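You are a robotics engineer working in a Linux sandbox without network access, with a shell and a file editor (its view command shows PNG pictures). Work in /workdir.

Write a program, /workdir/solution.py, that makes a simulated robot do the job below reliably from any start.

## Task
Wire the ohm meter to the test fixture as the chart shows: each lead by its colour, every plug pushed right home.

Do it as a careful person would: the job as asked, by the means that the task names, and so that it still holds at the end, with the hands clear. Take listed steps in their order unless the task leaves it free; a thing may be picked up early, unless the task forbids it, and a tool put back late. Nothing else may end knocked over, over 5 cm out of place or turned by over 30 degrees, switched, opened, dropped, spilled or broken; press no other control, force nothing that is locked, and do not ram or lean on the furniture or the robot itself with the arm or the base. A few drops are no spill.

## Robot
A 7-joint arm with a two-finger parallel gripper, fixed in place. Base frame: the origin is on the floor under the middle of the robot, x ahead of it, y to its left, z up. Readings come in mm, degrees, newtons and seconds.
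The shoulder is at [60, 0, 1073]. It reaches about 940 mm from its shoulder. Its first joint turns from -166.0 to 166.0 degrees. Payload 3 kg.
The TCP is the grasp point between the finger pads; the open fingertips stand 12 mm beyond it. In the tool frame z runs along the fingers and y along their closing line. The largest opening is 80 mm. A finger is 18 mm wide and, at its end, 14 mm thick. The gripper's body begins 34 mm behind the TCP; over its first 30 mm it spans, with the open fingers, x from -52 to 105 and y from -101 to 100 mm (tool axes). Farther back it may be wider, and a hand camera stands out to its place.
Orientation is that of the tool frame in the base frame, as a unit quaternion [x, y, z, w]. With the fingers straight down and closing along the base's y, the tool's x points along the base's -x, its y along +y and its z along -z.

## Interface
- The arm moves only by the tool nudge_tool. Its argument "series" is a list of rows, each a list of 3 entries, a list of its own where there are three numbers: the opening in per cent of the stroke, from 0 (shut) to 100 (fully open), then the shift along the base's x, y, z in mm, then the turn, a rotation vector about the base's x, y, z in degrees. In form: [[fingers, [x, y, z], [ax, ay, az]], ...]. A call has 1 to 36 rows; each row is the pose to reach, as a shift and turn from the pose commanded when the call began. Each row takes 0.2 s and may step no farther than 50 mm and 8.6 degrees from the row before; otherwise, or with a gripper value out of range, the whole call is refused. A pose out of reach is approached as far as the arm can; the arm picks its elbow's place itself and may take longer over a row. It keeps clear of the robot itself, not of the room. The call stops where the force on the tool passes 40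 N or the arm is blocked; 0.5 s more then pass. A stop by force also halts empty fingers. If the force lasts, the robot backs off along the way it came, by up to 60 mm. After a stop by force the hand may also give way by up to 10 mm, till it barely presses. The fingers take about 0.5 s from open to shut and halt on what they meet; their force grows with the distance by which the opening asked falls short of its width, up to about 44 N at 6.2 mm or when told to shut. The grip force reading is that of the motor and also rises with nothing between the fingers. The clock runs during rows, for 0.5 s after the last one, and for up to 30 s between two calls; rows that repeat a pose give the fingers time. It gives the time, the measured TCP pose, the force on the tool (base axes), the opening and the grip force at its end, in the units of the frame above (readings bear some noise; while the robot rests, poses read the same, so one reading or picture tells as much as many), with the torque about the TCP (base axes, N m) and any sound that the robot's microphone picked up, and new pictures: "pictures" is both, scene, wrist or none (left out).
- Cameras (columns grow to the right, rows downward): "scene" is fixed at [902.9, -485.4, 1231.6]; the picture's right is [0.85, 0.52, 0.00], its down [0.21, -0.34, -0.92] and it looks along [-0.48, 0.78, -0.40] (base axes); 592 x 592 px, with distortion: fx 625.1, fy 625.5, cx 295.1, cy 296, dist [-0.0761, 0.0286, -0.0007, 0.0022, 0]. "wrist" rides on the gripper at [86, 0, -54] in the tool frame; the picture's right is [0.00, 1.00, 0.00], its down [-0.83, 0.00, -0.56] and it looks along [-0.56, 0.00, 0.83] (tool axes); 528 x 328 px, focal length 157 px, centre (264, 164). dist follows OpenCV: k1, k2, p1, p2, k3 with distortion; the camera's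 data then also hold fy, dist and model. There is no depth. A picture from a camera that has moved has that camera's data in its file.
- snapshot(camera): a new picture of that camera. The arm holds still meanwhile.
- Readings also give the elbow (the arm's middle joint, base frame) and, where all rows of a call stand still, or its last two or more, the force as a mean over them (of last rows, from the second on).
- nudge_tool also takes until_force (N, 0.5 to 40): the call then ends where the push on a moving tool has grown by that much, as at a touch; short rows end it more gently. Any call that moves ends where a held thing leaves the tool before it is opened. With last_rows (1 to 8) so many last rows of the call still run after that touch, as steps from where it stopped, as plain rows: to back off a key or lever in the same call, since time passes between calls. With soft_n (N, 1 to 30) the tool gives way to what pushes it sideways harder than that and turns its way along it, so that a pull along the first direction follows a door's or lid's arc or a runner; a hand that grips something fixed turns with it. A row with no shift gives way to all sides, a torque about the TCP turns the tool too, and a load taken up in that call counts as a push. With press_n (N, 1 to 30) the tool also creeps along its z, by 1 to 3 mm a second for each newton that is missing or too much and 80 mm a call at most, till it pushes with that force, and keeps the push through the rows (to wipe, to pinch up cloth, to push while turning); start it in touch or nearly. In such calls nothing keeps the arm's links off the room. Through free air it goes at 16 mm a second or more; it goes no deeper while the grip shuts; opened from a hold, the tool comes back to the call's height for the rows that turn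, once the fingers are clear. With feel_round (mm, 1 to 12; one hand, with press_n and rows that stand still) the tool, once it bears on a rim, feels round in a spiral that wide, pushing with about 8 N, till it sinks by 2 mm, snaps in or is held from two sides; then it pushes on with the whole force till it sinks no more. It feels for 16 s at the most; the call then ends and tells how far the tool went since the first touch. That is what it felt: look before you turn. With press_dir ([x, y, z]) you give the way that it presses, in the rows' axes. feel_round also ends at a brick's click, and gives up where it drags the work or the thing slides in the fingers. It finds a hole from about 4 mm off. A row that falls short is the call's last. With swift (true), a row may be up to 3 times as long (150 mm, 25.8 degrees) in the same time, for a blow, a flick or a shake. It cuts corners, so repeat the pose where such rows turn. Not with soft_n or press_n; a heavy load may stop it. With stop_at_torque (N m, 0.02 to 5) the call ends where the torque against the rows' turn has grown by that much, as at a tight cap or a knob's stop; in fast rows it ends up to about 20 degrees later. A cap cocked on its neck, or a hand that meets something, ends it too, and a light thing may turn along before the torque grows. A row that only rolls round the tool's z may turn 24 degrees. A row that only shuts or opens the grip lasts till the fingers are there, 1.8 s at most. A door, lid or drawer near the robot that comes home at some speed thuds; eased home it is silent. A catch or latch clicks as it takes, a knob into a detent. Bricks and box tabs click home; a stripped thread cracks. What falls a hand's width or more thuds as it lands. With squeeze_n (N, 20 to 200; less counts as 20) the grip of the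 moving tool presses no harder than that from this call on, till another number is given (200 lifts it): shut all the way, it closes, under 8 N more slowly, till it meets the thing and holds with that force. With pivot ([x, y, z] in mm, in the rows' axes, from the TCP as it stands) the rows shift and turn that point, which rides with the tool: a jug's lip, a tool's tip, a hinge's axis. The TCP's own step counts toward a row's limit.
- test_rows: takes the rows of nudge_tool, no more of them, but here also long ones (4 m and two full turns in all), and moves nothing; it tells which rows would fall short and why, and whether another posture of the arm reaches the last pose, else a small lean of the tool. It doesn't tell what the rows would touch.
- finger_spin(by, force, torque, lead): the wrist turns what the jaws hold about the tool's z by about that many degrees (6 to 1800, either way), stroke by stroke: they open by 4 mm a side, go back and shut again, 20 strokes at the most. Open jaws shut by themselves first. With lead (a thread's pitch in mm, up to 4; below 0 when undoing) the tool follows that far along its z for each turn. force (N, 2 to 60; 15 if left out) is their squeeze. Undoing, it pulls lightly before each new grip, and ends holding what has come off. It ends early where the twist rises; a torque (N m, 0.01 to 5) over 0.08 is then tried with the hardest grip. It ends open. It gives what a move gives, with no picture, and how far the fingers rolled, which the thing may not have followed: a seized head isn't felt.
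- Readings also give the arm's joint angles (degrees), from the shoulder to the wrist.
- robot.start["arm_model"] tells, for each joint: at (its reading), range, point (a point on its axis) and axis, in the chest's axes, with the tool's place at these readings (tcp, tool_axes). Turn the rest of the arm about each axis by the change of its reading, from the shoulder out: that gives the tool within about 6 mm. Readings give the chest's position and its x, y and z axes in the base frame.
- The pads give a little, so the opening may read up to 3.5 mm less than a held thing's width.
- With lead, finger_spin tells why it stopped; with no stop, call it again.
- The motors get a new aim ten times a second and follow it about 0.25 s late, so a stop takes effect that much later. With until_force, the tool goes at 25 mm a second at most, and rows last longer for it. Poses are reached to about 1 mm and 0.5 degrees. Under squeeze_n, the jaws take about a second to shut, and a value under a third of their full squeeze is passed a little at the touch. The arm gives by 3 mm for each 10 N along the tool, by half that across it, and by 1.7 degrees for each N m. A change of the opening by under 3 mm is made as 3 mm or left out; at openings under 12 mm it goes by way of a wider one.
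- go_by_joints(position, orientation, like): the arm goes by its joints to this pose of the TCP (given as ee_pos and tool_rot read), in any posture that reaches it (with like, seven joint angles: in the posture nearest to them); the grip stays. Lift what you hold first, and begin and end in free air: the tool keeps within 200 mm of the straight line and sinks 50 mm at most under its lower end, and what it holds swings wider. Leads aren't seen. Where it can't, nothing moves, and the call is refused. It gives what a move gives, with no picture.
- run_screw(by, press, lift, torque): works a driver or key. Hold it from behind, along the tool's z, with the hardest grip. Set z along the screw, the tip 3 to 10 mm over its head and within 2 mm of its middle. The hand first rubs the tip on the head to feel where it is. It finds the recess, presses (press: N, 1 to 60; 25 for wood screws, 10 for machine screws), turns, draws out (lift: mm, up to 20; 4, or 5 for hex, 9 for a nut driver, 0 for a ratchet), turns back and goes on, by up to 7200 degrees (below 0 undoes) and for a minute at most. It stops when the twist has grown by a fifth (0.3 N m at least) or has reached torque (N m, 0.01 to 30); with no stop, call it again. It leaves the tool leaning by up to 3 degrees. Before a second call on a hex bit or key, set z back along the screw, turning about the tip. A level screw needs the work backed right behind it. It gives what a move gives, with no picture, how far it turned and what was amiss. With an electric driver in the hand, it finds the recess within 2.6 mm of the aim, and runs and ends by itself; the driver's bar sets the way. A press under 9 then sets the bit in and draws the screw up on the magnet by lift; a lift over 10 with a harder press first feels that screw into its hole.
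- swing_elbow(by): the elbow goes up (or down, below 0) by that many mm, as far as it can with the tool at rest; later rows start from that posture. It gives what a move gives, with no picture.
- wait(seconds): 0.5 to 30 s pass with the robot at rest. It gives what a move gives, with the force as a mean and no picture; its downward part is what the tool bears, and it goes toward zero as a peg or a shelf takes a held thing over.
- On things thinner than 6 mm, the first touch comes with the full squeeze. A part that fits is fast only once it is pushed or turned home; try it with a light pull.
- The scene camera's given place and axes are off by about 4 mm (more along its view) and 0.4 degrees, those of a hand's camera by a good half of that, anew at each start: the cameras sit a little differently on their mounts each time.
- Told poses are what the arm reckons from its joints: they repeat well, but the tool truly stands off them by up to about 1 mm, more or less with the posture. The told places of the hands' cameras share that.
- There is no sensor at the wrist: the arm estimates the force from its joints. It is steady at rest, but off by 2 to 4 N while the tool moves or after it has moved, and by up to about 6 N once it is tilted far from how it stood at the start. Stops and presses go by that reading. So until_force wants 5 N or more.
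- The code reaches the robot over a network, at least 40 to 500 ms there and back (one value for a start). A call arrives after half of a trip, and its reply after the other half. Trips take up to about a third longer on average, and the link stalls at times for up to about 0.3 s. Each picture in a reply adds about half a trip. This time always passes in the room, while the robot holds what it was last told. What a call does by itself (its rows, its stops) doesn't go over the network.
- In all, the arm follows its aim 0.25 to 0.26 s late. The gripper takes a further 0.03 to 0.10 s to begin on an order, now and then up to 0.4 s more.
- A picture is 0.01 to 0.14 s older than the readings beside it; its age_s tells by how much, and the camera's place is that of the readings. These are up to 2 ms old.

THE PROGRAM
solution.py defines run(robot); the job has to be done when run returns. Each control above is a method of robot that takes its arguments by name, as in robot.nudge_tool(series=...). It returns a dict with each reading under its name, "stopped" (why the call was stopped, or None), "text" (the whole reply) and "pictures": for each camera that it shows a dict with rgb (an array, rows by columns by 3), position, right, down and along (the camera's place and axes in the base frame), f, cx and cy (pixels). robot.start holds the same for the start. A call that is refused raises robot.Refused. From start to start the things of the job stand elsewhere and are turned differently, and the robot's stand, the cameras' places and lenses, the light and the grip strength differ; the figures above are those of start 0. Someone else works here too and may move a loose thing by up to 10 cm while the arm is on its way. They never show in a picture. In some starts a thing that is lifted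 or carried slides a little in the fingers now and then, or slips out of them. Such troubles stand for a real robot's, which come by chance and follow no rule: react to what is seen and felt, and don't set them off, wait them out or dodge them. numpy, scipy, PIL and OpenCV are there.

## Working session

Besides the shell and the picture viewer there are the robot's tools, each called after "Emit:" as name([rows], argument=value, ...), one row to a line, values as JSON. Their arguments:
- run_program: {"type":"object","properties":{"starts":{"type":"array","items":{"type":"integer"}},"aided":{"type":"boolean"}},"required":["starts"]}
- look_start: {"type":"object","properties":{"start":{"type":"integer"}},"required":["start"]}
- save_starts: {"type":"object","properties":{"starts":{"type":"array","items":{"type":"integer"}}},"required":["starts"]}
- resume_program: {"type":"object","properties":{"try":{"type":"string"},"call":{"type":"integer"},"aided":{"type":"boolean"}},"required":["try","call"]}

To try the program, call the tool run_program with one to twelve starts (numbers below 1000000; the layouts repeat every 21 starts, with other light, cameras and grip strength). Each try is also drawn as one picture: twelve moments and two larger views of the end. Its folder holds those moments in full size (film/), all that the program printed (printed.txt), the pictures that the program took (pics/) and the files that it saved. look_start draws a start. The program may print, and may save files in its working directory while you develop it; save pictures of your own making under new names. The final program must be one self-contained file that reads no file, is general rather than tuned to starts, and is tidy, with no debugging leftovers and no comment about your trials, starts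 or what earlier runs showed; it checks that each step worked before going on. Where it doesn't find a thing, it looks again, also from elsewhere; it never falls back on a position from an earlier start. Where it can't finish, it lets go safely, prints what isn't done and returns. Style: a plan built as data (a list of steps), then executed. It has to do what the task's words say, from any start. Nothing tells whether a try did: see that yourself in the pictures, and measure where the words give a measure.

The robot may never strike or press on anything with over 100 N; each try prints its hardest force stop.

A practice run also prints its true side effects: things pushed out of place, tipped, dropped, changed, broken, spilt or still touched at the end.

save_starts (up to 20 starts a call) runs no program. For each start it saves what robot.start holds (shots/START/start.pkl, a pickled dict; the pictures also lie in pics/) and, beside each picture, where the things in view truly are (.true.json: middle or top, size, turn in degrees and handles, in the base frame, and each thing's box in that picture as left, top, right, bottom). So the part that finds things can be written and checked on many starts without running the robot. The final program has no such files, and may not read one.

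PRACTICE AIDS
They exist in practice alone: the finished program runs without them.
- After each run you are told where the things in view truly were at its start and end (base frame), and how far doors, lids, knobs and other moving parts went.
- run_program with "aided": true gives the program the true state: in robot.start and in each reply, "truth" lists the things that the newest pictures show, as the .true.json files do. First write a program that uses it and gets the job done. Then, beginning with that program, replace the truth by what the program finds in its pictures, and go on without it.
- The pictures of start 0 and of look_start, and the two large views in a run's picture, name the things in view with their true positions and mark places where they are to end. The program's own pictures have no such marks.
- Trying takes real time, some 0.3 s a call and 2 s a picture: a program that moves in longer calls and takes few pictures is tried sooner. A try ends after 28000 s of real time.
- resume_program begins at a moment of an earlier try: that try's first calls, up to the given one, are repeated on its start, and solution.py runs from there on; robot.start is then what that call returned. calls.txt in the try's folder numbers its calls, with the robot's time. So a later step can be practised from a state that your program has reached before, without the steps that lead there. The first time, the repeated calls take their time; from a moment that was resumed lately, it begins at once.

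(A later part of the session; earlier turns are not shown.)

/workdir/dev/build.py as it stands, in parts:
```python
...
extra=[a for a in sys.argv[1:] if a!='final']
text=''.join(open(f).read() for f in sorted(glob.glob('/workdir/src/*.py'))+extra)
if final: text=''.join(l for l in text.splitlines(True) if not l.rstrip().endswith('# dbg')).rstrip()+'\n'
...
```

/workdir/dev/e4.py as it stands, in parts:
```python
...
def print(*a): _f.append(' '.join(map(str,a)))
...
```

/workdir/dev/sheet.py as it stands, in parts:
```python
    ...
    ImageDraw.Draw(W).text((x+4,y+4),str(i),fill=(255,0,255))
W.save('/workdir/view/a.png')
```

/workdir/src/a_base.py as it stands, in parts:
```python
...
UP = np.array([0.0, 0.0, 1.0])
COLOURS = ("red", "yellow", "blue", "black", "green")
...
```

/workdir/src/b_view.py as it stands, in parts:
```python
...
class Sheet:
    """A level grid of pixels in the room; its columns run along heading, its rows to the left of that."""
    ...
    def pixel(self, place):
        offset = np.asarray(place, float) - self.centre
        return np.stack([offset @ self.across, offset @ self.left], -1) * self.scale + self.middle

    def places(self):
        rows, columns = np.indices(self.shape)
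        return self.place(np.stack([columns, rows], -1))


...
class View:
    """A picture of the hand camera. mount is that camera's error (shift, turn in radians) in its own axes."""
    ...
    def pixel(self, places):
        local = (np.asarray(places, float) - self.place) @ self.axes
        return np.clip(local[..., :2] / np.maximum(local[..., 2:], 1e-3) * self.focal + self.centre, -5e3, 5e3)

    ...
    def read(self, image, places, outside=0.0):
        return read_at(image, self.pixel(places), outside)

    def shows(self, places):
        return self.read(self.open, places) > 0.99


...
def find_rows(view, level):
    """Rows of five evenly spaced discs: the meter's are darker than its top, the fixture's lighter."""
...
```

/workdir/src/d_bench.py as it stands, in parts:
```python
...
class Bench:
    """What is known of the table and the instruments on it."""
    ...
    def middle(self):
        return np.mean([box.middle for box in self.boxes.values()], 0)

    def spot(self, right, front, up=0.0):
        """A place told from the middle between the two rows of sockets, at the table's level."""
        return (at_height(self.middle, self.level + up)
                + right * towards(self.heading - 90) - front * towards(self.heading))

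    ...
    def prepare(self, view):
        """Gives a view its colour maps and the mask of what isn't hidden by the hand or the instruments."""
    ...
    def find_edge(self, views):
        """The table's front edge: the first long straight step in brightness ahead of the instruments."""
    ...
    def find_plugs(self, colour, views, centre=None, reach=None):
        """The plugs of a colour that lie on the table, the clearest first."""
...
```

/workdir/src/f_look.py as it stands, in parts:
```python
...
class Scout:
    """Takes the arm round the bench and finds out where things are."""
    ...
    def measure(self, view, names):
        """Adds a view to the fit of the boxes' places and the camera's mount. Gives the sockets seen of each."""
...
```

Emit:
run_program(starts=[0,1,2,3,4,5,6,7,8,9,10], aided=true)

```text
start 0: the program ran to its end; ended at 41 s after 34 calls; force stops 0; side effects: none; picture: runs/008_start0/film.png
truly, at the start (base frame, mm): red lead middle [237.0, 451.0, 742.0]; red plug middle [384.0, 425.0, 746.0], turned -96.0 degrees; red plug middle [372.0, 387.0, 746.0], turned -102.0 degrees; yellow lead middle [526.0, 103.0, 742.0]; yellow plug middle [408.0, 195.0, 746.0], turned -150.0 degrees; yellow plug middle [437.0, 223.0, 746.0], turned -146.0 degrees; blue lead middle [719.0, 187.0, 742.0]; blue plug middle [686.0, 40.0, 746.0], turned 176.0 degrees; blue plug middle [648.0, 54.0, 746.0], turned -144.0 degrees; black lead middle [214.0, 353.0, 738.0]; black plug middle [359.0, 319.0, 746.0], turned 70.0 degrees; black plug middle [346.0, 282.0, 746.0], turned 70.0 degrees; green lead middle [578.0, 228.0, 742.0]; green plug middle [443.0, 292.0, 746.0], turned -139.0 degrees; green plug middle [465.0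, 326.0, 746.0], turned 79.0 degrees; test fixture middle [627.0, 360.0, 777.0], turned -57.0 degrees
truly, at the end (base frame, mm): red lead middle [237.0, 451.0, 742.0]; red plug middle [384.0, 425.0, 746.0], turned -96.0 degrees; red plug middle [372.0, 387.0, 746.0], turned -102.0 degrees; yellow lead middle [526.0, 103.0, 742.0]; yellow plug middle [408.0, 195.0, 746.0], turned -150.0 degrees; yellow plug middle [437.0, 223.0, 746.0], turned -146.0 degrees; blue lead middle [719.0, 187.0, 742.0]; blue plug middle [686.0, 40.0, 746.0], turned 176.0 degrees; blue plug middle [648.0, 54.0, 746.0], turned -144.0 degrees; black lead middle [214.0, 353.0, 738.0]; black plug middle [359.0, 319.0, 746.0], turned 70.0 degrees; black plug middle [346.0, 282.0, 746.0], turned 70.0 degrees; green lead middle [578.0, 228.0, 742.0]; green plug middle [443.0, 292.0, 746.0], turned -139.0 degrees; green plug middle [465.0, 326.0, 746.0], turned 79.0 degrees; ohm meter middle [438.0, 544.0, 767.0], turned -45.0 degrees

start 1: the program ran to its end; ended at 40 s after 34 calls; force stops 0; side effects: none; picture: runs/008_start1/film.png
truly, at the start (base frame, mm): red lead middle [266.0, 556.0, 742.0]; red plug middle [380.0, 459.0, 746.0], turned -126.0 degrees; red plug middle [351.0, 432.0, 746.0], turned -133.0 degrees; yellow lead middle [516.0, 146.0, 744.0]; yellow plug middle [399.0, 243.0, 746.0], turned -118.0 degrees; yellow plug middle [428.0, 264.0, 746.0], turned -139.0 degrees; blue lead middle [755.0, 218.0, 742.0]; blue plug middle [682.0, 87.0, 746.0], turned 151.0 degrees; blue plug middle [650.0, 111.0, 746.0], turned 164.0 degrees; black lead middle [64.0, 527.0, 742.0]; black plug middle [199.0, 464.0, 746.0], turned 50.0 degrees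; black plug middle [178.0, 430.0, 746.0], turned -8.0 degrees; green lead middle [462.0, 219.0, 743.0]; green plug middle [375.0, 345.0, 746.0], turned 26.0 degrees; green plug middle [416.0, 357.0, 746.0], turned 37.0 degrees; test fixture middle [555.0, 398.0, 777.0], turned -46.0 degrees
truly, at the end (base frame, mm): red lead middle [266.0, 556.0, 742.0]; red plug middle [380.0, 459.0, 746.0], turned -126.0 degrees; red plug middle [351.0, 432.0, 746.0], turned -133.0 degrees; yellow lead middle [516.0, 146.0, 744.0]; yellow plug middle [399.0, 243.0, 746.0], turned -118.0 degrees; yellow plug middle [428.0, 264.0, 746.0], turned -139.0 degrees; blue lead middle [755.0, 218.0, 742.0]; blue plug middle [682.0, 87.0, 746.0], turned 151.0 degrees; blue plug middle [650.0, 111.0, 746.0], turned 164.0 degrees; black lead middle [64.0, 527.0, 742.0]; black plug middle [199.0, 464.0, 746.0], turned 50.0 degrees; black plug middle [178.0, 430.0, 746.0], turned -8.0 degrees; green lead middle [462.0, 219.0, 743.0]; green plug middle [375.0, 345.0, 746.0], turned 26.0 degrees; green plug middle [416.0, 357.0, 746.0], turned 37.0 degrees; test fixture middle [555.0, 398.0, 777.0], turned -46.0 degrees

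start 2: the program ran to its end; ended at 48 s after 36 calls; force stops 0; side effects: none; picture: runs/008_start2/film.png
truly, at the start (base frame, mm): red lead middle [208.0, 635.0, 742.0]; red plug middle [324.0, 542.0, 746.0], turned -125.0 degrees; red plug middle [296.0, 514.0, 746.0], turned -131.0 degrees; yellow lead middle [405.0, 282.0, 742.0]; yellow plug middle [288.0, 375.0, 746.0], turned -148.0 degrees; yellow plug middle [317.0, 403.0, 746.0], turned -145.0 degrees; blue lead middle [701.0, 250.0, 742.0]; blue plug middle [602.0, 137.0, 746.0], turned 139.0 degrees; blue plug middle [576.0, 167.0, 746.0], turned 152.0 degrees; black lead middle [109.0, 537.0, 741.0]; black plug middle [251.0, 489.0, 746.0], turned 63.0 degrees; black plug middle [233.0, 453.0, 746.0], turned 63.0 degrees; green lead middle [535.0, 387.0, 742.0]; green plug middle [392.0, 432.0, 746.0], turned -139.0 degrees; green plug middle [409.0, 468.0, 746.0], turned 77.0 degrees; ohm meter middle [368.0, 686.0, 767.0], turned -45.0 degrees
truly, at the end (base frame, mm): red lead middle [208.0, 635.0, 742.0]; red plug middle [324.0, 542.0, 746.0], turned -125.0 degrees; red plug middle [296.0, 514.0, 746.0], turned -131.0 degrees; yellow lead middle [405.0, 282.0, 742.0]; yellow plug middle [288.0, 375.0, 746.0], turned -148.0 degrees; yellow plug middle [317.0, 403.0, 746.0], turned -145.0 degrees; blue lead middle [701.0, 250.0, 742.0]; blue plug middle [602.0, 137.0, 746.0], turned 139.0 degrees; blue plug middle [576.0, 167.0, 746.0], turned 152.0 degrees; black lead middle [109.0, 537.0, 741.0]; black plug middle [251.0, 489.0, 746.0], turned 63.0 degrees; black plug middle [233.0, 453.0, 746.0], turned 63.0 degrees; green lead middle [535.0, 387.0, 742.0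]; green plug middle [392.0, 432.0, 746.0], turned -139.0 degrees; green plug middle [409.0, 468.0, 746.0], turned 77.0 degrees; test fixture middle [556.0, 524.0, 777.0], turned -36.0 degrees

start 3: the program ran to its end; ended at 48 s after 36 calls; force stops 0; side effects: none; picture: runs/008_start3/film.png
truly, at the start (base frame, mm): red lead middle [265.0, 606.0, 742.0]; red plug middle [388.0, 520.0, 746.0], turned -121.0 degrees; red plug middle [361.0, 491.0, 746.0], turned -127.0 degrees; yellow lead middle [400.0, 222.0, 730.0]; yellow plug middle [326.0, 351.0, 746.0], turned 18.0 degrees; yellow plug middle [364.0, 364.0, 746.0], turned 18.0 degrees; blue lead middle [712.0, 303.0, 742.0]; blue plug middle [704.0, 153.0, 746.0], turned 177.0 degrees; blue plug middle [664.0, 161.0, 746.0], turned -170.0 degrees; black lead middle [179.0, 545.0, 742.0]; black plug middle [304.0, 463.0, 746.0], turned 25.0 degrees; black plug middle [278.0, 433.0, 746.0], turned -118.0 degrees; green lead middle [520.0, 318.0, 742.0]; green plug middle [399.0, 407.0, 746.0], turned -158.0 degrees; green plug middle [427.0, 436.0, 746.0], turned 58.0 degrees
truly, at the end (base frame, mm): red lead middle [265.0, 606.0, 742.0]; red plug middle [388.0, 520.0, 746.0], turned -121.0 degrees; red plug middle [361.0, 491.0, 746.0], turned -127.0 degrees; yellow lead middle [400.0, 222.0, 730.0]; yellow plug middle [326.0, 351.0, 746.0], turned 18.0 degrees; yellow plug middle [364.0, 364.0, 746.0], turned 18.0 degrees; blue lead middle [712.0, 303.0, 742.0]; blue plug middle [704.0, 153.0, 746.0], turned 177.0 degrees; blue plug middle [664.0, 161.0, 746.0], turned -170.0 degrees; black lead middle [179.0, 545.0, 742.0]; black plug middle [304.0, 463.0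, 746.0], turned 25.0 degrees; black plug middle [278.0, 433.0, 746.0], turned -118.0 degrees; green lead middle [520.0, 318.0, 742.0]; green plug middle [399.0, 407.0, 746.0], turned -158.0 degrees; green plug middle [427.0, 436.0, 746.0], turned 58.0 degrees; ohm meter middle [403.0, 651.0, 767.0], turned -45.0 degrees

start 4: the program ran to its end; ended at 42 s after 33 calls; force stops 0; side effects: none; picture: runs/008_start4/film.png
truly, at the start (base frame, mm): red lead middle [142.0, 564.0, 742.0]; red plug middle [287.0, 533.0, 746.0], turned -74.0 degrees; red plug middle [276.0, 495.0, 746.0], turned -113.0 degrees; yellow lead middle [465.0, 176.0, 742.0]; yellow plug middle [347.0, 268.0, 746.0], turned -147.0 degrees; yellow plug middle [376.0, 296.0, 746.0], turned -144.0 degrees; blue lead middle [713.0, 244.0, 742.0]; blue plug middle [715.0, 94.0, 746.0], turned -171.0 degrees; blue plug middle [675.0, 99.0, 746.0], turned -169.0 degrees; black lead middle [106.0, 524.0, 744.0]; black plug middle [235.0, 454.0, 746.0], turned 60.0 degrees; black plug middle [216.0, 420.0, 746.0], turned 51.0 degrees; green lead middle [605.0, 238.0, 742.0]; green plug middle [492.0, 315.0, 746.0], turned -124.0 degrees; green plug middle [506.0, 352.0, 746.0], turned 76.0 degrees; test fixture middle [595.0, 419.0, 777.0], turned -42.0 degrees
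truly, at the end (base frame, mm): red lead middle [142.0, 564.0, 742.0]; red plug middle [287.0, 533.0, 746.0], turned -74.0 degrees; red plug middle [276.0, 495.0, 746.0], turned -113.0 degrees; yellow lead middle [465.0, 176.0, 742.0]; yellow plug middle [347.0, 268.0, 746.0], turned -147.0 degrees; yellow plug middle [376.0, 296.0, 746.0], turned -144.0 degrees; blue lead middle [713.0, 244.0, 742.0]; blue plug middle [715.0, 94.0, 746.0], turned -171.0 degrees; blue plug middle [675.0, 99.0, 746.0], turned -169.0 degrees; black lead middle [106.0, 524.0, 744.0]; black plug middle [235.0, 454.0, 746.0], turned 60.0 degrees; black plug middle [216.0, 420.0, 746.0], turned 51.0 degrees; green lead middle [605.0, 238.0, 742.0]; green plug middle [492.0, 315.0, 746.0], turned -124.0 degrees; green plug middle [506.0, 352.0, 746.0], turned 76.0 degrees; test fixture middle [595.0, 419.0, 777.0], turned -42.0 degrees

start 5: the program ran to its end; ended at 52 s after 35 calls; force stops 0; side effects: none; picture: runs/008_start5/film.png
truly, at the start (base frame, mm): red lead middle [104.0, 708.0, 742.0]; red plug middle [213.0, 605.0, 746.0], turned -130.0 degrees; red plug middle [182.0, 580.0, 746.0], turned -136.0 degrees; yellow lead middle [357.0, 221.0, 741.0]; yellow plug middle [285.0, 353.0, 746.0], turned 21.0 degrees; yellow plug middle [322.0, 367.0, 746.0], turned 21.0 degrees; blue lead middle [556.0, 285.0, 742.0]; blue plug middle [477.0, 158.0, 746.0], turned 160.0 degrees; blue plug middle [446.0, 183.0, 746.0], turned -161.0 degrees; black lead middle [138.0, 570.0, 742.0]; black plug middle [223.0, 444.0, 746.0], turned -3.0 degrees; black plug middle [184.0, 432.0, 746.0], turned -156.0 degrees; green lead middle [413.0, 327.0,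 742.0]; green plug middle [340.0, 458.0, 746.0], turned 138.0 degrees; green plug middle [378.0, 472.0, 746.0], turned 55.0 degrees; test fixture middle [487.0, 529.0, 777.0], turned -50.0 degrees
truly, at the end (base frame, mm): red lead middle [104.0, 708.0, 742.0]; red plug middle [213.0, 605.0, 746.0], turned -130.0 degrees; red plug middle [182.0, 580.0, 746.0], turned -136.0 degrees; yellow lead middle [357.0, 221.0, 741.0]; yellow plug middle [285.0, 353.0, 746.0], turned 21.0 degrees; yellow plug middle [322.0, 367.0, 746.0], turned 21.0 degrees; blue lead middle [556.0, 285.0, 742.0]; blue plug middle [477.0, 158.0, 746.0], turned 160.0 degrees; blue plug middle [446.0, 183.0, 746.0], turned -161.0 degrees; black lead middle [138.0, 570.0, 742.0]; black plug middle [223.0, 444.0, 746.0], turned -3.0 degrees; black plug middle [184.0, 432.0, 746.0], turned -156.0 degrees; green lead middle [413.0, 327.0, 742.0]; green plug middle [340.0, 458.0, 746.0], turned 138.0 degrees; green plug middle [378.0, 472.0, 746.0], turned 55.0 degrees; test fixture middle [487.0, 529.0, 777.0], turned -50.0 degrees

start 6: the program ran to its end; ended at 76 s after 47 calls; force stops 0; side effects: none; picture: runs/008_start6/film.png
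truly, at the start (base frame, mm): red lead middle [307.0, 599.0, 742.0]; red plug middle [457.0, 585.0, 746.0], turned -99.0 degrees; red plug middle [447.0, 546.0, 746.0], turned -87.0 degrees; yellow lead middle [565.0, 346.0, 742.0]; yellow plug middle [427.0, 410.0, 746.0], turned -132.0 degrees; yellow plug middle [452.0, 442.0, 746.0], turned 68.0 degrees; blue lead middle [732.0, 333.0, 743.0]; blue plug middle [708.0, 183.0, 746.0], turned 178.0 degrees; blue plug middle [673.0, 197.0, 746.0], turned 135.0 degrees; black lead middle [320.0, 658.0, 744.0]; black plug middle [369.0, 518.0, 746.0], turned -173.0 degrees; black plug middle [328.0, 507.0, 746.0], turned 39.0 degrees; green lead middle [637.0, 354.0, 743.0]; green plug middle [519.0, 442.0, 746.0], turned -128.0 degrees; green plug middle [538.0, 469.0, 746.0], turned -145.0 degrees
truly, at the end (base frame, mm): red lead middle [307.0, 599.0, 742.0]; red plug middle [457.0, 585.0, 746.0], turned -99.0 degrees; red plug middle [447.0, 546.0, 746.0], turned -87.0 degrees; yellow lead middle [565.0, 346.0, 742.0]; yellow plug middle [427.0, 410.0, 746.0], turned -132.0 degrees; yellow plug middle [452.0, 442.0, 746.0], turned 68.0 degrees; blue lead middle [732.0, 333.0, 743.0]; blue plug middle [708.0, 183.0, 746.0], turned 178.0 degrees; blue plug middle [673.0, 197.0, 746.0], turned 135.0 degrees; black lead middle [320.0, 658.0, 744.0]; black plug middle [369.0, 518.0, 746.0], turned -173.0 degrees; black plug middle [328.0, 507.0, 746.0], turned 39.0 degrees; green lead middle [637.0, 354.0, 743.0]; green plug middle [519.0, 442.0, 746.0], turned -128.0 degrees; green plug middle [538.0, 469.0, 746.0], turned -145.0 degrees; ohm meter middle [474.0, 721.0, 767.0], turned -45.0 degrees

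start 7: the program ran to its end; ended at 46 s after 35 calls; force stops 0; side effects: none; picture: runs/008_start7/film.png
truly, at the start (base frame, mm): red lead middle [139.0, 625.0, 742.0]; red plug middle [255.0, 530.0, 746.0], turned -125.0 degrees; red plug middle [226.0, 502.0, 746.0], turned -132.0 degrees; yellow lead middle [471.0, 264.0, 743.0]; yellow plug middle [328.0, 311.0, 746.0], turned -138.0 degrees; yellow plug middle [345.0, 344.0, 746.0], turned 10.0 degrees; blue lead middle [742.0, 193.0, 742.0]; blue plug middle [607.0, 128.0, 746.0], turned 116.0 degrees; blue plug middle [595.0, 166.0, 746.0], turned 129.0 degrees; black lead middle [170.0, 515.0, 742.0]; black plug middle [283.0, 418.0, 746.0], turned -13.0 degrees; black plug middle [254.0, 391.0, 746.0], turned -110.0 degrees; green lead middle [417.0, 348.0, 743.0]; green plug middle [307.0, 450.0, 746.0], turned 40.0 degrees; green plug middle [338.0, 475.0, 746.0], turned 40.0 degrees; ohm meter middle [332.0, 651.0, 767.0], turned -45.0 degrees
truly, at the end (base frame, mm): red lead middle [139.0, 625.0, 742.0]; red plug middle [255.0, 530.0, 746.0], turned -125.0 degrees; red plug middle [226.0, 502.0, 746.0], turned -132.0 degrees; yellow lead middle [471.0, 264.0, 743.0]; yellow plug middle [328.0, 311.0, 746.0], turned -138.0 degrees; yellow plug middle [345.0, 344.0, 746.0], turned 10.0 degrees; blue lead middle [742.0, 193.0, 742.0]; blue plug middle [607.0, 128.0, 746.0], turned 116.0 degrees; blue plug middle [595.0, 166.0, 746.0], turned 129.0 degrees; black lead middle [170.0, 515.0, 742.0]; black plug middle [283.0, 418.0, 746.0], turned -13.0 degrees; black plug middle [254.0, 391.0, 746.0], turned -110.0 degrees; green lead middle [417.0, 348.0, 743.0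]; green plug middle [307.0, 450.0, 746.0], turned 40.0 degrees; green plug middle [338.0, 475.0, 746.0], turned 40.0 degrees; test fixture middle [510.0, 490.0, 777.0], turned -43.0 degrees

start 8: the program ran to its end; ended at 46 s after 35 calls; force stops 0; side effects: none; picture: runs/008_start8/film.png
truly, at the start (base frame, mm): red lead middle [223.0, 649.0, 742.0]; red plug middle [333.0, 548.0, 746.0], turned -129.0 degrees; red plug middle [302.0, 522.0, 746.0], turned -135.0 degrees; yellow lead middle [501.0, 231.0, 742.0]; yellow plug middle [368.0, 300.0, 746.0], turned -136.0 degrees; yellow plug middle [391.0, 332.0, 746.0], turned -133.0 degrees; blue lead middle [744.0, 339.0, 742.0]; blue plug middle [696.0, 197.0, 746.0], turned 170.0 degrees; blue plug middle [660.0, 215.0, 746.0], turned 164.0 degrees; black lead middle [242.0, 518.0, 742.0]; black plug middle [334.0, 400.0, 746.0], turned -24.0 degrees; black plug middle [300.0, 380.0, 746.0], turned -122.0 degrees; green lead middle [592.0, 317.0, 742.0]; green plug middle [477.0, 391.0, 746.0], turned -121.0 degrees; green plug middle [490.0, 429.0, 746.0], turned 78.0 degrees; ohm meter middle [403.0, 651.0, 767.0], turned -45.0 degrees
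truly, at the end (base frame, mm): red lead middle [223.0, 649.0, 742.0]; red plug middle [333.0, 548.0, 746.0], turned -129.0 degrees; red plug middle [302.0, 522.0, 746.0], turned -135.0 degrees; yellow lead middle [501.0, 231.0, 742.0]; yellow plug middle [368.0, 300.0, 746.0], turned -136.0 degrees; yellow plug middle [391.0, 332.0, 746.0], turned -133.0 degrees; blue lead middle [744.0, 339.0, 742.0]; blue plug middle [696.0, 197.0, 746.0], turned 170.0 degrees; blue plug middle [660.0, 215.0, 746.0], turned 164.0 degrees; black lead middle [242.0, 518.0, 742.0]; black plug middle [334.0, 400.0, 746.0], turned -24.0 degrees; black plug middle [300.0, 380.0, 746.0], turned -122.0 degrees; green lead middle [592.0, 317.0, 742.0]; green plug middle [477.0, 391.0, 746.0], turned -121.0 degrees; green plug middle [490.0, 429.0, 746.0], turned 78.0 degrees; test fixture middle [605.0, 506.0, 777.0], turned -42.0 degrees

start 9: the program ran to its end; ended at 44 s after 35 calls; force stops 0; side effects: none; picture: runs/008_start9/film.png
truly, at the start (base frame, mm): red lead middle [156.0, 529.0, 743.0]; red plug middle [306.0, 497.0, 746.0], turned -130.0 degrees; red plug middle [290.0, 476.0, 746.0], turned -110.0 degrees; yellow lead middle [425.0, 117.0, 724.0]; yellow plug middle [356.0, 246.0, 746.0], turned 15.0 degrees; yellow plug middle [395.0, 257.0, 746.0], turned 15.0 degrees; blue lead middle [772.0, 92.0, 742.0]; blue plug middle [630.0, 46.0, 746.0], turned 108.0 degrees; blue plug middle [623.0, 86.0, 746.0], turned 121.0 degrees; black lead middle [227.0, 491.0, 744.0]; black plug middle [304.0, 363.0, 746.0], turned -156.0 degrees; black plug middle [267.0, 347.0, 746.0], turned -154.0 degrees; green lead middle [507.0, 211.0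, 742.0]; green plug middle [407.0, 323.0, 746.0], turned -170.0 degrees; green plug middle [440.0, 345.0, 746.0], turned 47.0 degrees
truly, at the end (base frame, mm): red lead middle [156.0, 529.0, 743.0]; red plug middle [306.0, 497.0, 746.0], turned -130.0 degrees; red plug middle [290.0, 476.0, 746.0], turned -110.0 degrees; yellow lead middle [425.0, 117.0, 724.0]; yellow plug middle [356.0, 246.0, 746.0], turned 15.0 degrees; yellow plug middle [395.0, 257.0, 746.0], turned 15.0 degrees; blue lead middle [772.0, 92.0, 742.0]; blue plug middle [630.0, 46.0, 746.0], turned 108.0 degrees; blue plug middle [623.0, 86.0, 746.0], turned 121.0 degrees; black lead middle [227.0, 491.0, 744.0]; black plug middle [304.0, 363.0, 746.0], turned -156.0 degrees; black plug middle [267.0, 347.0, 746.0], turned -154.0 degrees; green lead middle [507.0, 211.0, 742.0]; green plug middle [407.0, 323.0, 746.0], turned -170.0 degrees; green plug middle [440.0, 345.0, 746.0], turned 47.0 degrees; ohm meter middle [403.0, 580.0, 767.0], turned -45.0 degrees

start 10: the program ran to its end; ended at 52 s after 36 calls; force stops 0; side effects: none; picture: runs/008_start10/film.png
truly, at the start (base frame, mm): red lead middle [132.0, 724.0, 742.0]; red plug middle [265.0, 655.0, 746.0], turned -113.0 degrees; red plug middle [243.0, 623.0, 746.0], turned -119.0 degrees; yellow lead middle [404.0, 284.0, 734.0]; yellow plug middle [349.0, 421.0, 746.0], turned 7.0 degrees; yellow plug middle [387.0, 433.0, 746.0], turned 13.0 degrees; blue lead middle [733.0, 365.0, 742.0]; blue plug middle [671.0, 228.0, 746.0], turned 156.0 degrees; blue plug middle [637.0, 250.0, 746.0], turned 168.0 degrees; black lead middle [112.0, 630.0, 742.0]; black plug middle [238.0, 548.0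, 746.0], turned 26.0 degrees; black plug middle [212.0, 518.0, 746.0], turned -118.0 degrees; green lead middle [386.0, 375.0, 744.0]; green plug middle [292.0, 493.0, 746.0], turned -150.0 degrees; green plug middle [327.0, 513.0, 746.0], turned -151.0 degrees; test fixture middle [591.0, 563.0, 777.0], turned -45.0 degrees
truly, at the end (base frame, mm): red lead middle [132.0, 724.0, 742.0]; red plug middle [265.0, 655.0, 746.0], turned -113.0 degrees; red plug middle [243.0, 623.0, 746.0], turned -119.0 degrees; yellow lead middle [404.0, 284.0, 734.0]; yellow plug middle [349.0, 421.0, 746.0], turned 7.0 degrees; yellow plug middle [387.0, 433.0, 746.0], turned 13.0 degrees; blue lead middle [733.0, 365.0, 742.0]; blue plug middle [671.0, 228.0, 746.0], turned 156.0 degrees; blue plug middle [637.0, 250.0, 746.0], turned 168.0 degrees; black lead middle [112.0, 630.0, 742.0]; black plug middle [238.0, 548.0, 746.0], turned 26.0 degrees; black plug middle [212.0, 518.0, 746.0], turned -118.0 degrees; green lead middle [386.0, 375.0, 744.0]; green plug middle [292.0, 493.0, 746.0], turned -150.0 degrees; green plug middle [327.0, 513.0, 746.0], turned -151.0 degrees; test fixture middle [591.0, 563.0, 777.0], turned -45.0 degrees
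```

```bash
cd /workdir && for i in 0 2 6; do cat runs/008_start$i/dbg.txt; done
cat > dev/off.py <<'EOF'
import sys,glob,pickle,time
src=''.join(open(f).read() for f in sorted(glob.glob('/workdir/src/*.py')))
def note(*a): pass
def keep(*a): pass
exec(src)
np.set_printoptions(precision=1,suppress=True,linewidth=200)
def rundir(tag,s): return sorted(glob.glob(f'/workdir/runs/{tag}*_start{s}'))[-1]
def load(tag,s): return pickle.load(open(rundir(tag,s)+'/log.pkl','rb'))
class Fake:
    def __init__(s,start): s.start=start
def replay_survey(log):
    """rebuilds the bench from a survey log whose last pictures are: 4 box views, 3 table views, chart"""
    sc=Scout(Fake(log[0])); L=log[1:]; boxes={}
    while len(boxes)<2:
        boxes={**find_rows(View(L.pop(0),np.zeros(6)),795),**boxes}
    sc.bench=Bench(boxes)
    for name in boxes:
        for k in range(2): sc.measure(View(L.pop(0),sc.arm.mount),[name])
    views=[sc.bench.prepare(View(L.pop(0),sc.arm.mount)) for _ in range(3)]
    sc.bench.find_edge(views)
    return sc,views,L
def topdown(bench,views,scale=0.8,z=4):
    sheet=Sheet(bench.spot(0,110,z),bench.heading-90,600,200,scale); P=sheet.places()
    d=np.array([np.linalg.norm(P-v.place,axis=-1)+1e4*~v.shows(P) for v in views]); im=np.array([v.read(v.rgb,P) for v in views])
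    im=np.take_along_axis(im,d.argmin(0)[None,...,None],0)[0]
    return sheet,np.ascontiguousarray((np.clip(im,0,1)*255).astype(np.uint8))
EOF
cat > dev/t_plugs.py <<'EOF'
exec(open('/workdir/dev/off.py').read())
tag=sys.argv[1]; ims=[]
for s in map(int,sys.argv[2].split(',')):
    log=load(tag,s); sc,views,rest=replay_survey(log); b=sc.bench
    sheet,im=topdown(b,views)
    T=[t for r in log for t in r.get('truth',[]) if 'plug' in t['name']]
    out=[]; t0=time.time()
    for c in COLOURS:
        tr=np.unique(np.array([t['centre'] for t in T if t['name'].startswith(c)]),axis=0)
        for p in b.find_plugs(c,views):
            e=tr-(p.middle+4*p.axis); e=-e[np.linalg.norm(e,axis=1).argmin()]; bad=np.linalg.norm(e)>8
            out.append('%s%s m%.2f e(%.0f,%.0f,%.0f) p%.0f'%('!!' if bad else '',c[:3],p.misfit,e@p.axis if not bad else 0,e@np.cross(UP,p.axis) if not bad else 0,p.middle[2]-746,np.degrees(np.arcsin(p.axis[2]))))
            a,q=sheet.pixel(p.middle),sheet.pixel(p.tip+10*p.axis)
            cv2.arrowedLine(im,tuple(a.astype(int).tolist()),tuple(q.astype(int).tolist()),(255,0,255) if bad else (0,255,255),1)
    print(s,'lev %.1f'%b.level,'n',sum('!!' not in o for o in out),'%.1fs'%(time.time()-t0),'; '.join(o for o in out if len(sys.argv)>3 or '!!' in o))
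    im=im[::-1].copy(); cv2.putText(im,str(s),(5,20),0,0.7,(255,0,255),2); ims.append(im)
while len(ims)%2: ims.append(ims[0]*0)
cv2.imwrite('/workdir/view/a.png',np.vstack([np.hstack(ims[i:i+2]) for i in range(0,len(ims),2)])[...,::-1])
EOF
python3 dev/t_plugs.py 008 0,1,2,3,4,5,7,8,9,10 v
```

```text
survey meter [5] [414.6,518.3,793.6] -45.30
survey meter [5] [412.4,516.4,795.8] -45.08
survey fixture [5] [595.7,338.6,795.9] -57.28
survey fixture [5] [595.9,338.6,796.1] -57.28
mount [-0. ,-1.5,-3.2] [ 0.5,-1.1,-2.7]
end: calls 34 time 41.30 cpu 1.78
survey meter [5] [341.2,658.7,794.2] -45.30
survey meter [5] [340.1,657.3,794.9] -45.15
survey fixture [5] [532.3,491.4,795.7] -36.31
survey fixture [5] [532.6,491.8,795.3] -36.29
mount [-0. ,-1. ,-0.9] [ 0.4,-0.3,-1.9]
end: calls 36 time 48.00 cpu 1.58
survey fixture [5] [618.9,521.7,797.7] -55.24
survey fixture [5] [618.3,521. ,794.9] -55.38
survey meter [5] [446.8,693.3,794.7] -44.90
survey meter [5] [446.7,693.2,794.6] -44.89
mount [-0. ,-2.1, 2.2] [-0. ,-1.4, 1.5]
end: calls 47 time 75.80 cpu 2.21
0 lev 741.1 n 10 2.0s red m0.03 e(1,-1,1) p1; red m0.03 e(1,-1,1) p1; yel m0.05 e(-2,0,1) p1; yel m0.06 e(-2,-0,1) p2; blu m0.02 e(0,1,1) p0; blu m0.03 e(-0,1,1) p-0; !!blu m0.11 e(0,0,3) p5; !!blu m0.11 e(0,0,1) p-8; !!blu m0.13 e(0,0,-4) p-0; bla m0.07 e(1,-1,1) p0; bla m0.07 e(1,-1,1) p1; !!bla m0.08 e(0,0,1) p5; !!bla m0.16 e(0,0,-5) p-15; gre m0.04 e(-2,0,1) p-1; gre m0.04 e(-2,0,2) p-0
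1 lev 740.8 n 10 2.0s red m0.04 e(-0,0,2) p4; red m0.04 e(-0,0,3) p2; yel m0.06 e(-2,-0,1) p1; yel m0.07 e(-3,-1,1) p-0; blu m0.02 e(-1,1,1) p-0; blu m0.03 e(-2,1,1) p-0; !!blu m0.10 e(0,0,1) p3; !!blu m0.11 e(0,0,1) p2; !!blu m0.11 e(0,0,1) p-2; !!bla m0.00 e(0,0,2) p-25; bla m0.07 e(1,0,1) p-0; bla m0.08 e(1,1,1) p1; !!bla m0.09 e(0,0,1) p22; gre m0.04 e(-1,-1,0) p-1; gre m0.05 e(-2,-1,1) p-2
2 lev 740.1 n 10 2.1s red m0.04 e(1,-2,0) p6; red m0.05 e(-0,-2,1) p4; yel m0.05 e(-2,1,1) p1; yel m0.05 e(-1,1,1) p4; blu m0.03 e(2,1,0) p-0; blu m0.04 e(2,1,0) p-0; !!blu m0.11 e(0,0,-1) p1; !!blu m0.13 e(0,0,1) p-6; !!bla m0.05 e(0,0,1) p8; bla m0.06 e(0,-2,0) p-1; bla m0.07 e(1,-2,0) p-0; !!bla m0.21 e(0,0,0) p0; gre m0.03 e(-1,2,1) p2; gre m0.03 e(-1,2,1) p1
3 lev 741.0 n 10 2.4s red m0.04 e(1,-1,1) p1; red m0.04 e(0,-0,1) p2; yel m0.03 e(-3,0,0) p1; yel m0.04 e(-2,-0,1) p1; !!yel m0.24 e(0,0,-10) p27; blu m0.02 e(1,1,1) p0; blu m0.03 e(1,0,1) p-0; bla m0.07 e(0,-0,-1) p9; bla m0.09 e(1,-0,0) p3; !!bla m0.11 e(0,0,1) p10; !!bla m0.17 e(0,0,2) p-11; !!bla m0.21 e(0,0,1) p2; !!bla m0.22 e(0,0,8) p-5; !!bla m0.25 e(0,0,1) p-0; gre m0.03 e(-2,1,1) p-1; gre m0.03 e(-2,1,1) p3
4 lev 740.8 n 10 2.2s red m0.04 e(-1,-0,0) p3; red m0.04 e(-1,-1,1) p3; yel m0.06 e(-1,0,1) p1; yel m0.06 e(-1,1,1) p0; blu m0.03 e(-0,-1,1) p-0; blu m0.03 e(0,-1,1) p-0; !!blu m0.10 e(0,0,-0) p-8; !!blu m0.10 e(0,0,2) p5; !!blu m0.10 e(0,0,1) p-6; bla m0.08 e(-0,0,-1) p3; bla m0.10 e(-0,1,-1) p3; !!bla m0.14 e(0,0,0) p3; !!bla m0.22 e(0,0,1) p0; !!bla m0.24 e(0,0,1) p-0; gre m0.05 e(0,-0,1) p4; gre m0.06 e(-1,-1,1) p2
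5 lev 741.9 n 10 2.7s red m0.05 e(-1,0,4) p1; red m0.05 e(0,1,4) p1; yel m0.04 e(-3,-2,2) p-1; yel m0.04 e(-3,-2,2) p-0; !!yel m0.14 e(0,0,-4) p2; !!yel m0.17 e(0,0,2) p-0; blu m0.03 e(-1,2,2) p-0; blu m0.04 e(-1,2,2) p-0; !!blu m0.09 e(0,0,2) p3; !!blu m0.10 e(0,0,4) p-2; !!blu m0.12 e(0,0,7) p-3; !!bla m0.05 e(0,0,2) p-0; bla m0.09 e(1,3,2) p-1; bla m0.10 e(1,2,2) p0; !!bla m0.15 e(0,0,2) p-0; !!bla m0.16 e(0,0,1) p7; !!bla m0.18 e(0,0,2) p-0; !!bla m0.18 e(0,0,11) p33; gre m0.04 e(-2,-2,2) p-0; gre m0.04 e(-1,-1,2) p-1
7 lev 741.3 n 10 1.9s red m0.04 e(2,-0,2) p3; red m0.05 e(1,0,2) p1; yel m0.04 e(-3,1,2) p-0; yel m0.04 e(-3,1,2) p-1; blu m0.05 e(-3,2,1) p-0; blu m0.05 e(-3,2,1) p-0; !!bla m0.05 e(0,0,3) p-20; bla m0.05 e(3,0,1) p0; !!bla m0.06 e(0,0,1) p-0; bla m0.08 e(2,0,1) p0; !!bla m0.09 e(0,0,1) p-0; !!bla m0.24 e(0,0,2) p-41; !!bla m0.25 e(0,0,2) p47; gre m0.03 e(-3,-1,-0) p1; gre m0.04 e(-2,-1,-1) p4
8 lev 741.3 n 10 2.4s red m0.04 e(-0,-1,2) p3; red m0.05 e(-0,0,2) p4; yel m0.04 e(-1,-1,1) p2; yel m0.04 e(-2,-0,1) p1; blu m0.04 e(-1,-0,1) p-0; blu m0.05 e(-1,0,1) p-0; !!blu m0.10 e(0,0,-1) p1; !!blu m0.11 e(0,0,1) p0; !!blu m0.12 e(0,0,1) p6; !!blu m0.13 e(0,0,3) p4; bla m0.10 e(1,1,1) p0; !!bla m0.11 e(0,0,2) p-11; bla m0.14 e(0,2,1) p0; !!bla m0.19 e(0,0,1) p1; gre m0.04 e(-1,0,2) p1; gre m0.04 e(-2,0,2) p1
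9 lev 740.5 n 10 2.4s red m0.03 e(0,-0,0) p1; red m0.04 e(0,-0,0) p1; yel m0.04 e(-1,-1,-1) p1; yel m0.04 e(-2,-1,-0) p2; !!yel m0.22 e(0,0,-7) p13; !!yel m0.24 e(0,0,-4) p44; blu m0.04 e(-2,1,1) p-0; blu m0.05 e(-2,0,1) p-0; !!bla m0.06 e(0,0,1) p-0; bla m0.06 e(1,1,-1) p3; bla m0.08 e(1,1,-1) p2; !!bla m0.23 e(0,0,6) p44; gre m0.04 e(-2,-1,-0) p4; gre m0.04 e(-2,-1,-0) p5
10 lev 741.2 n 10 2.8s red m0.04 e(-1,-1,2) p4; red m0.04 e(-1,-0,2) p2; yel m0.05 e(-2,-0,1) p-1; yel m0.05 e(-2,1,1) p-1; !!yel m0.15 e(0,0,-8) p-4; blu m0.03 e(-0,-0,1) p-0; blu m0.03 e(-1,-1,1) p-0; !!blu m0.09 e(0,0,1) p-2; !!blu m0.11 e(0,0,2) p0; !!blu m0.12 e(0,0,2) p-2; !!blu m0.12 e(0,0,2) p0; !!bla m0.08 e(0,0,1) p15; bla m0.08 e(-0,-0,0) p3; bla m0.10 e(-0,-0,0) p1; !!bla m0.16 e(0,0,1) p0; !!bla m0.16 e(0,0,3) p-12; !!bla m0.18 e(0,0,13) p24; !!bla m0.23 e(0,0,-1) p-11; gre m0.04 e(-1,1,2) p2; gre m0.05 e(-1,0,2) p2
```

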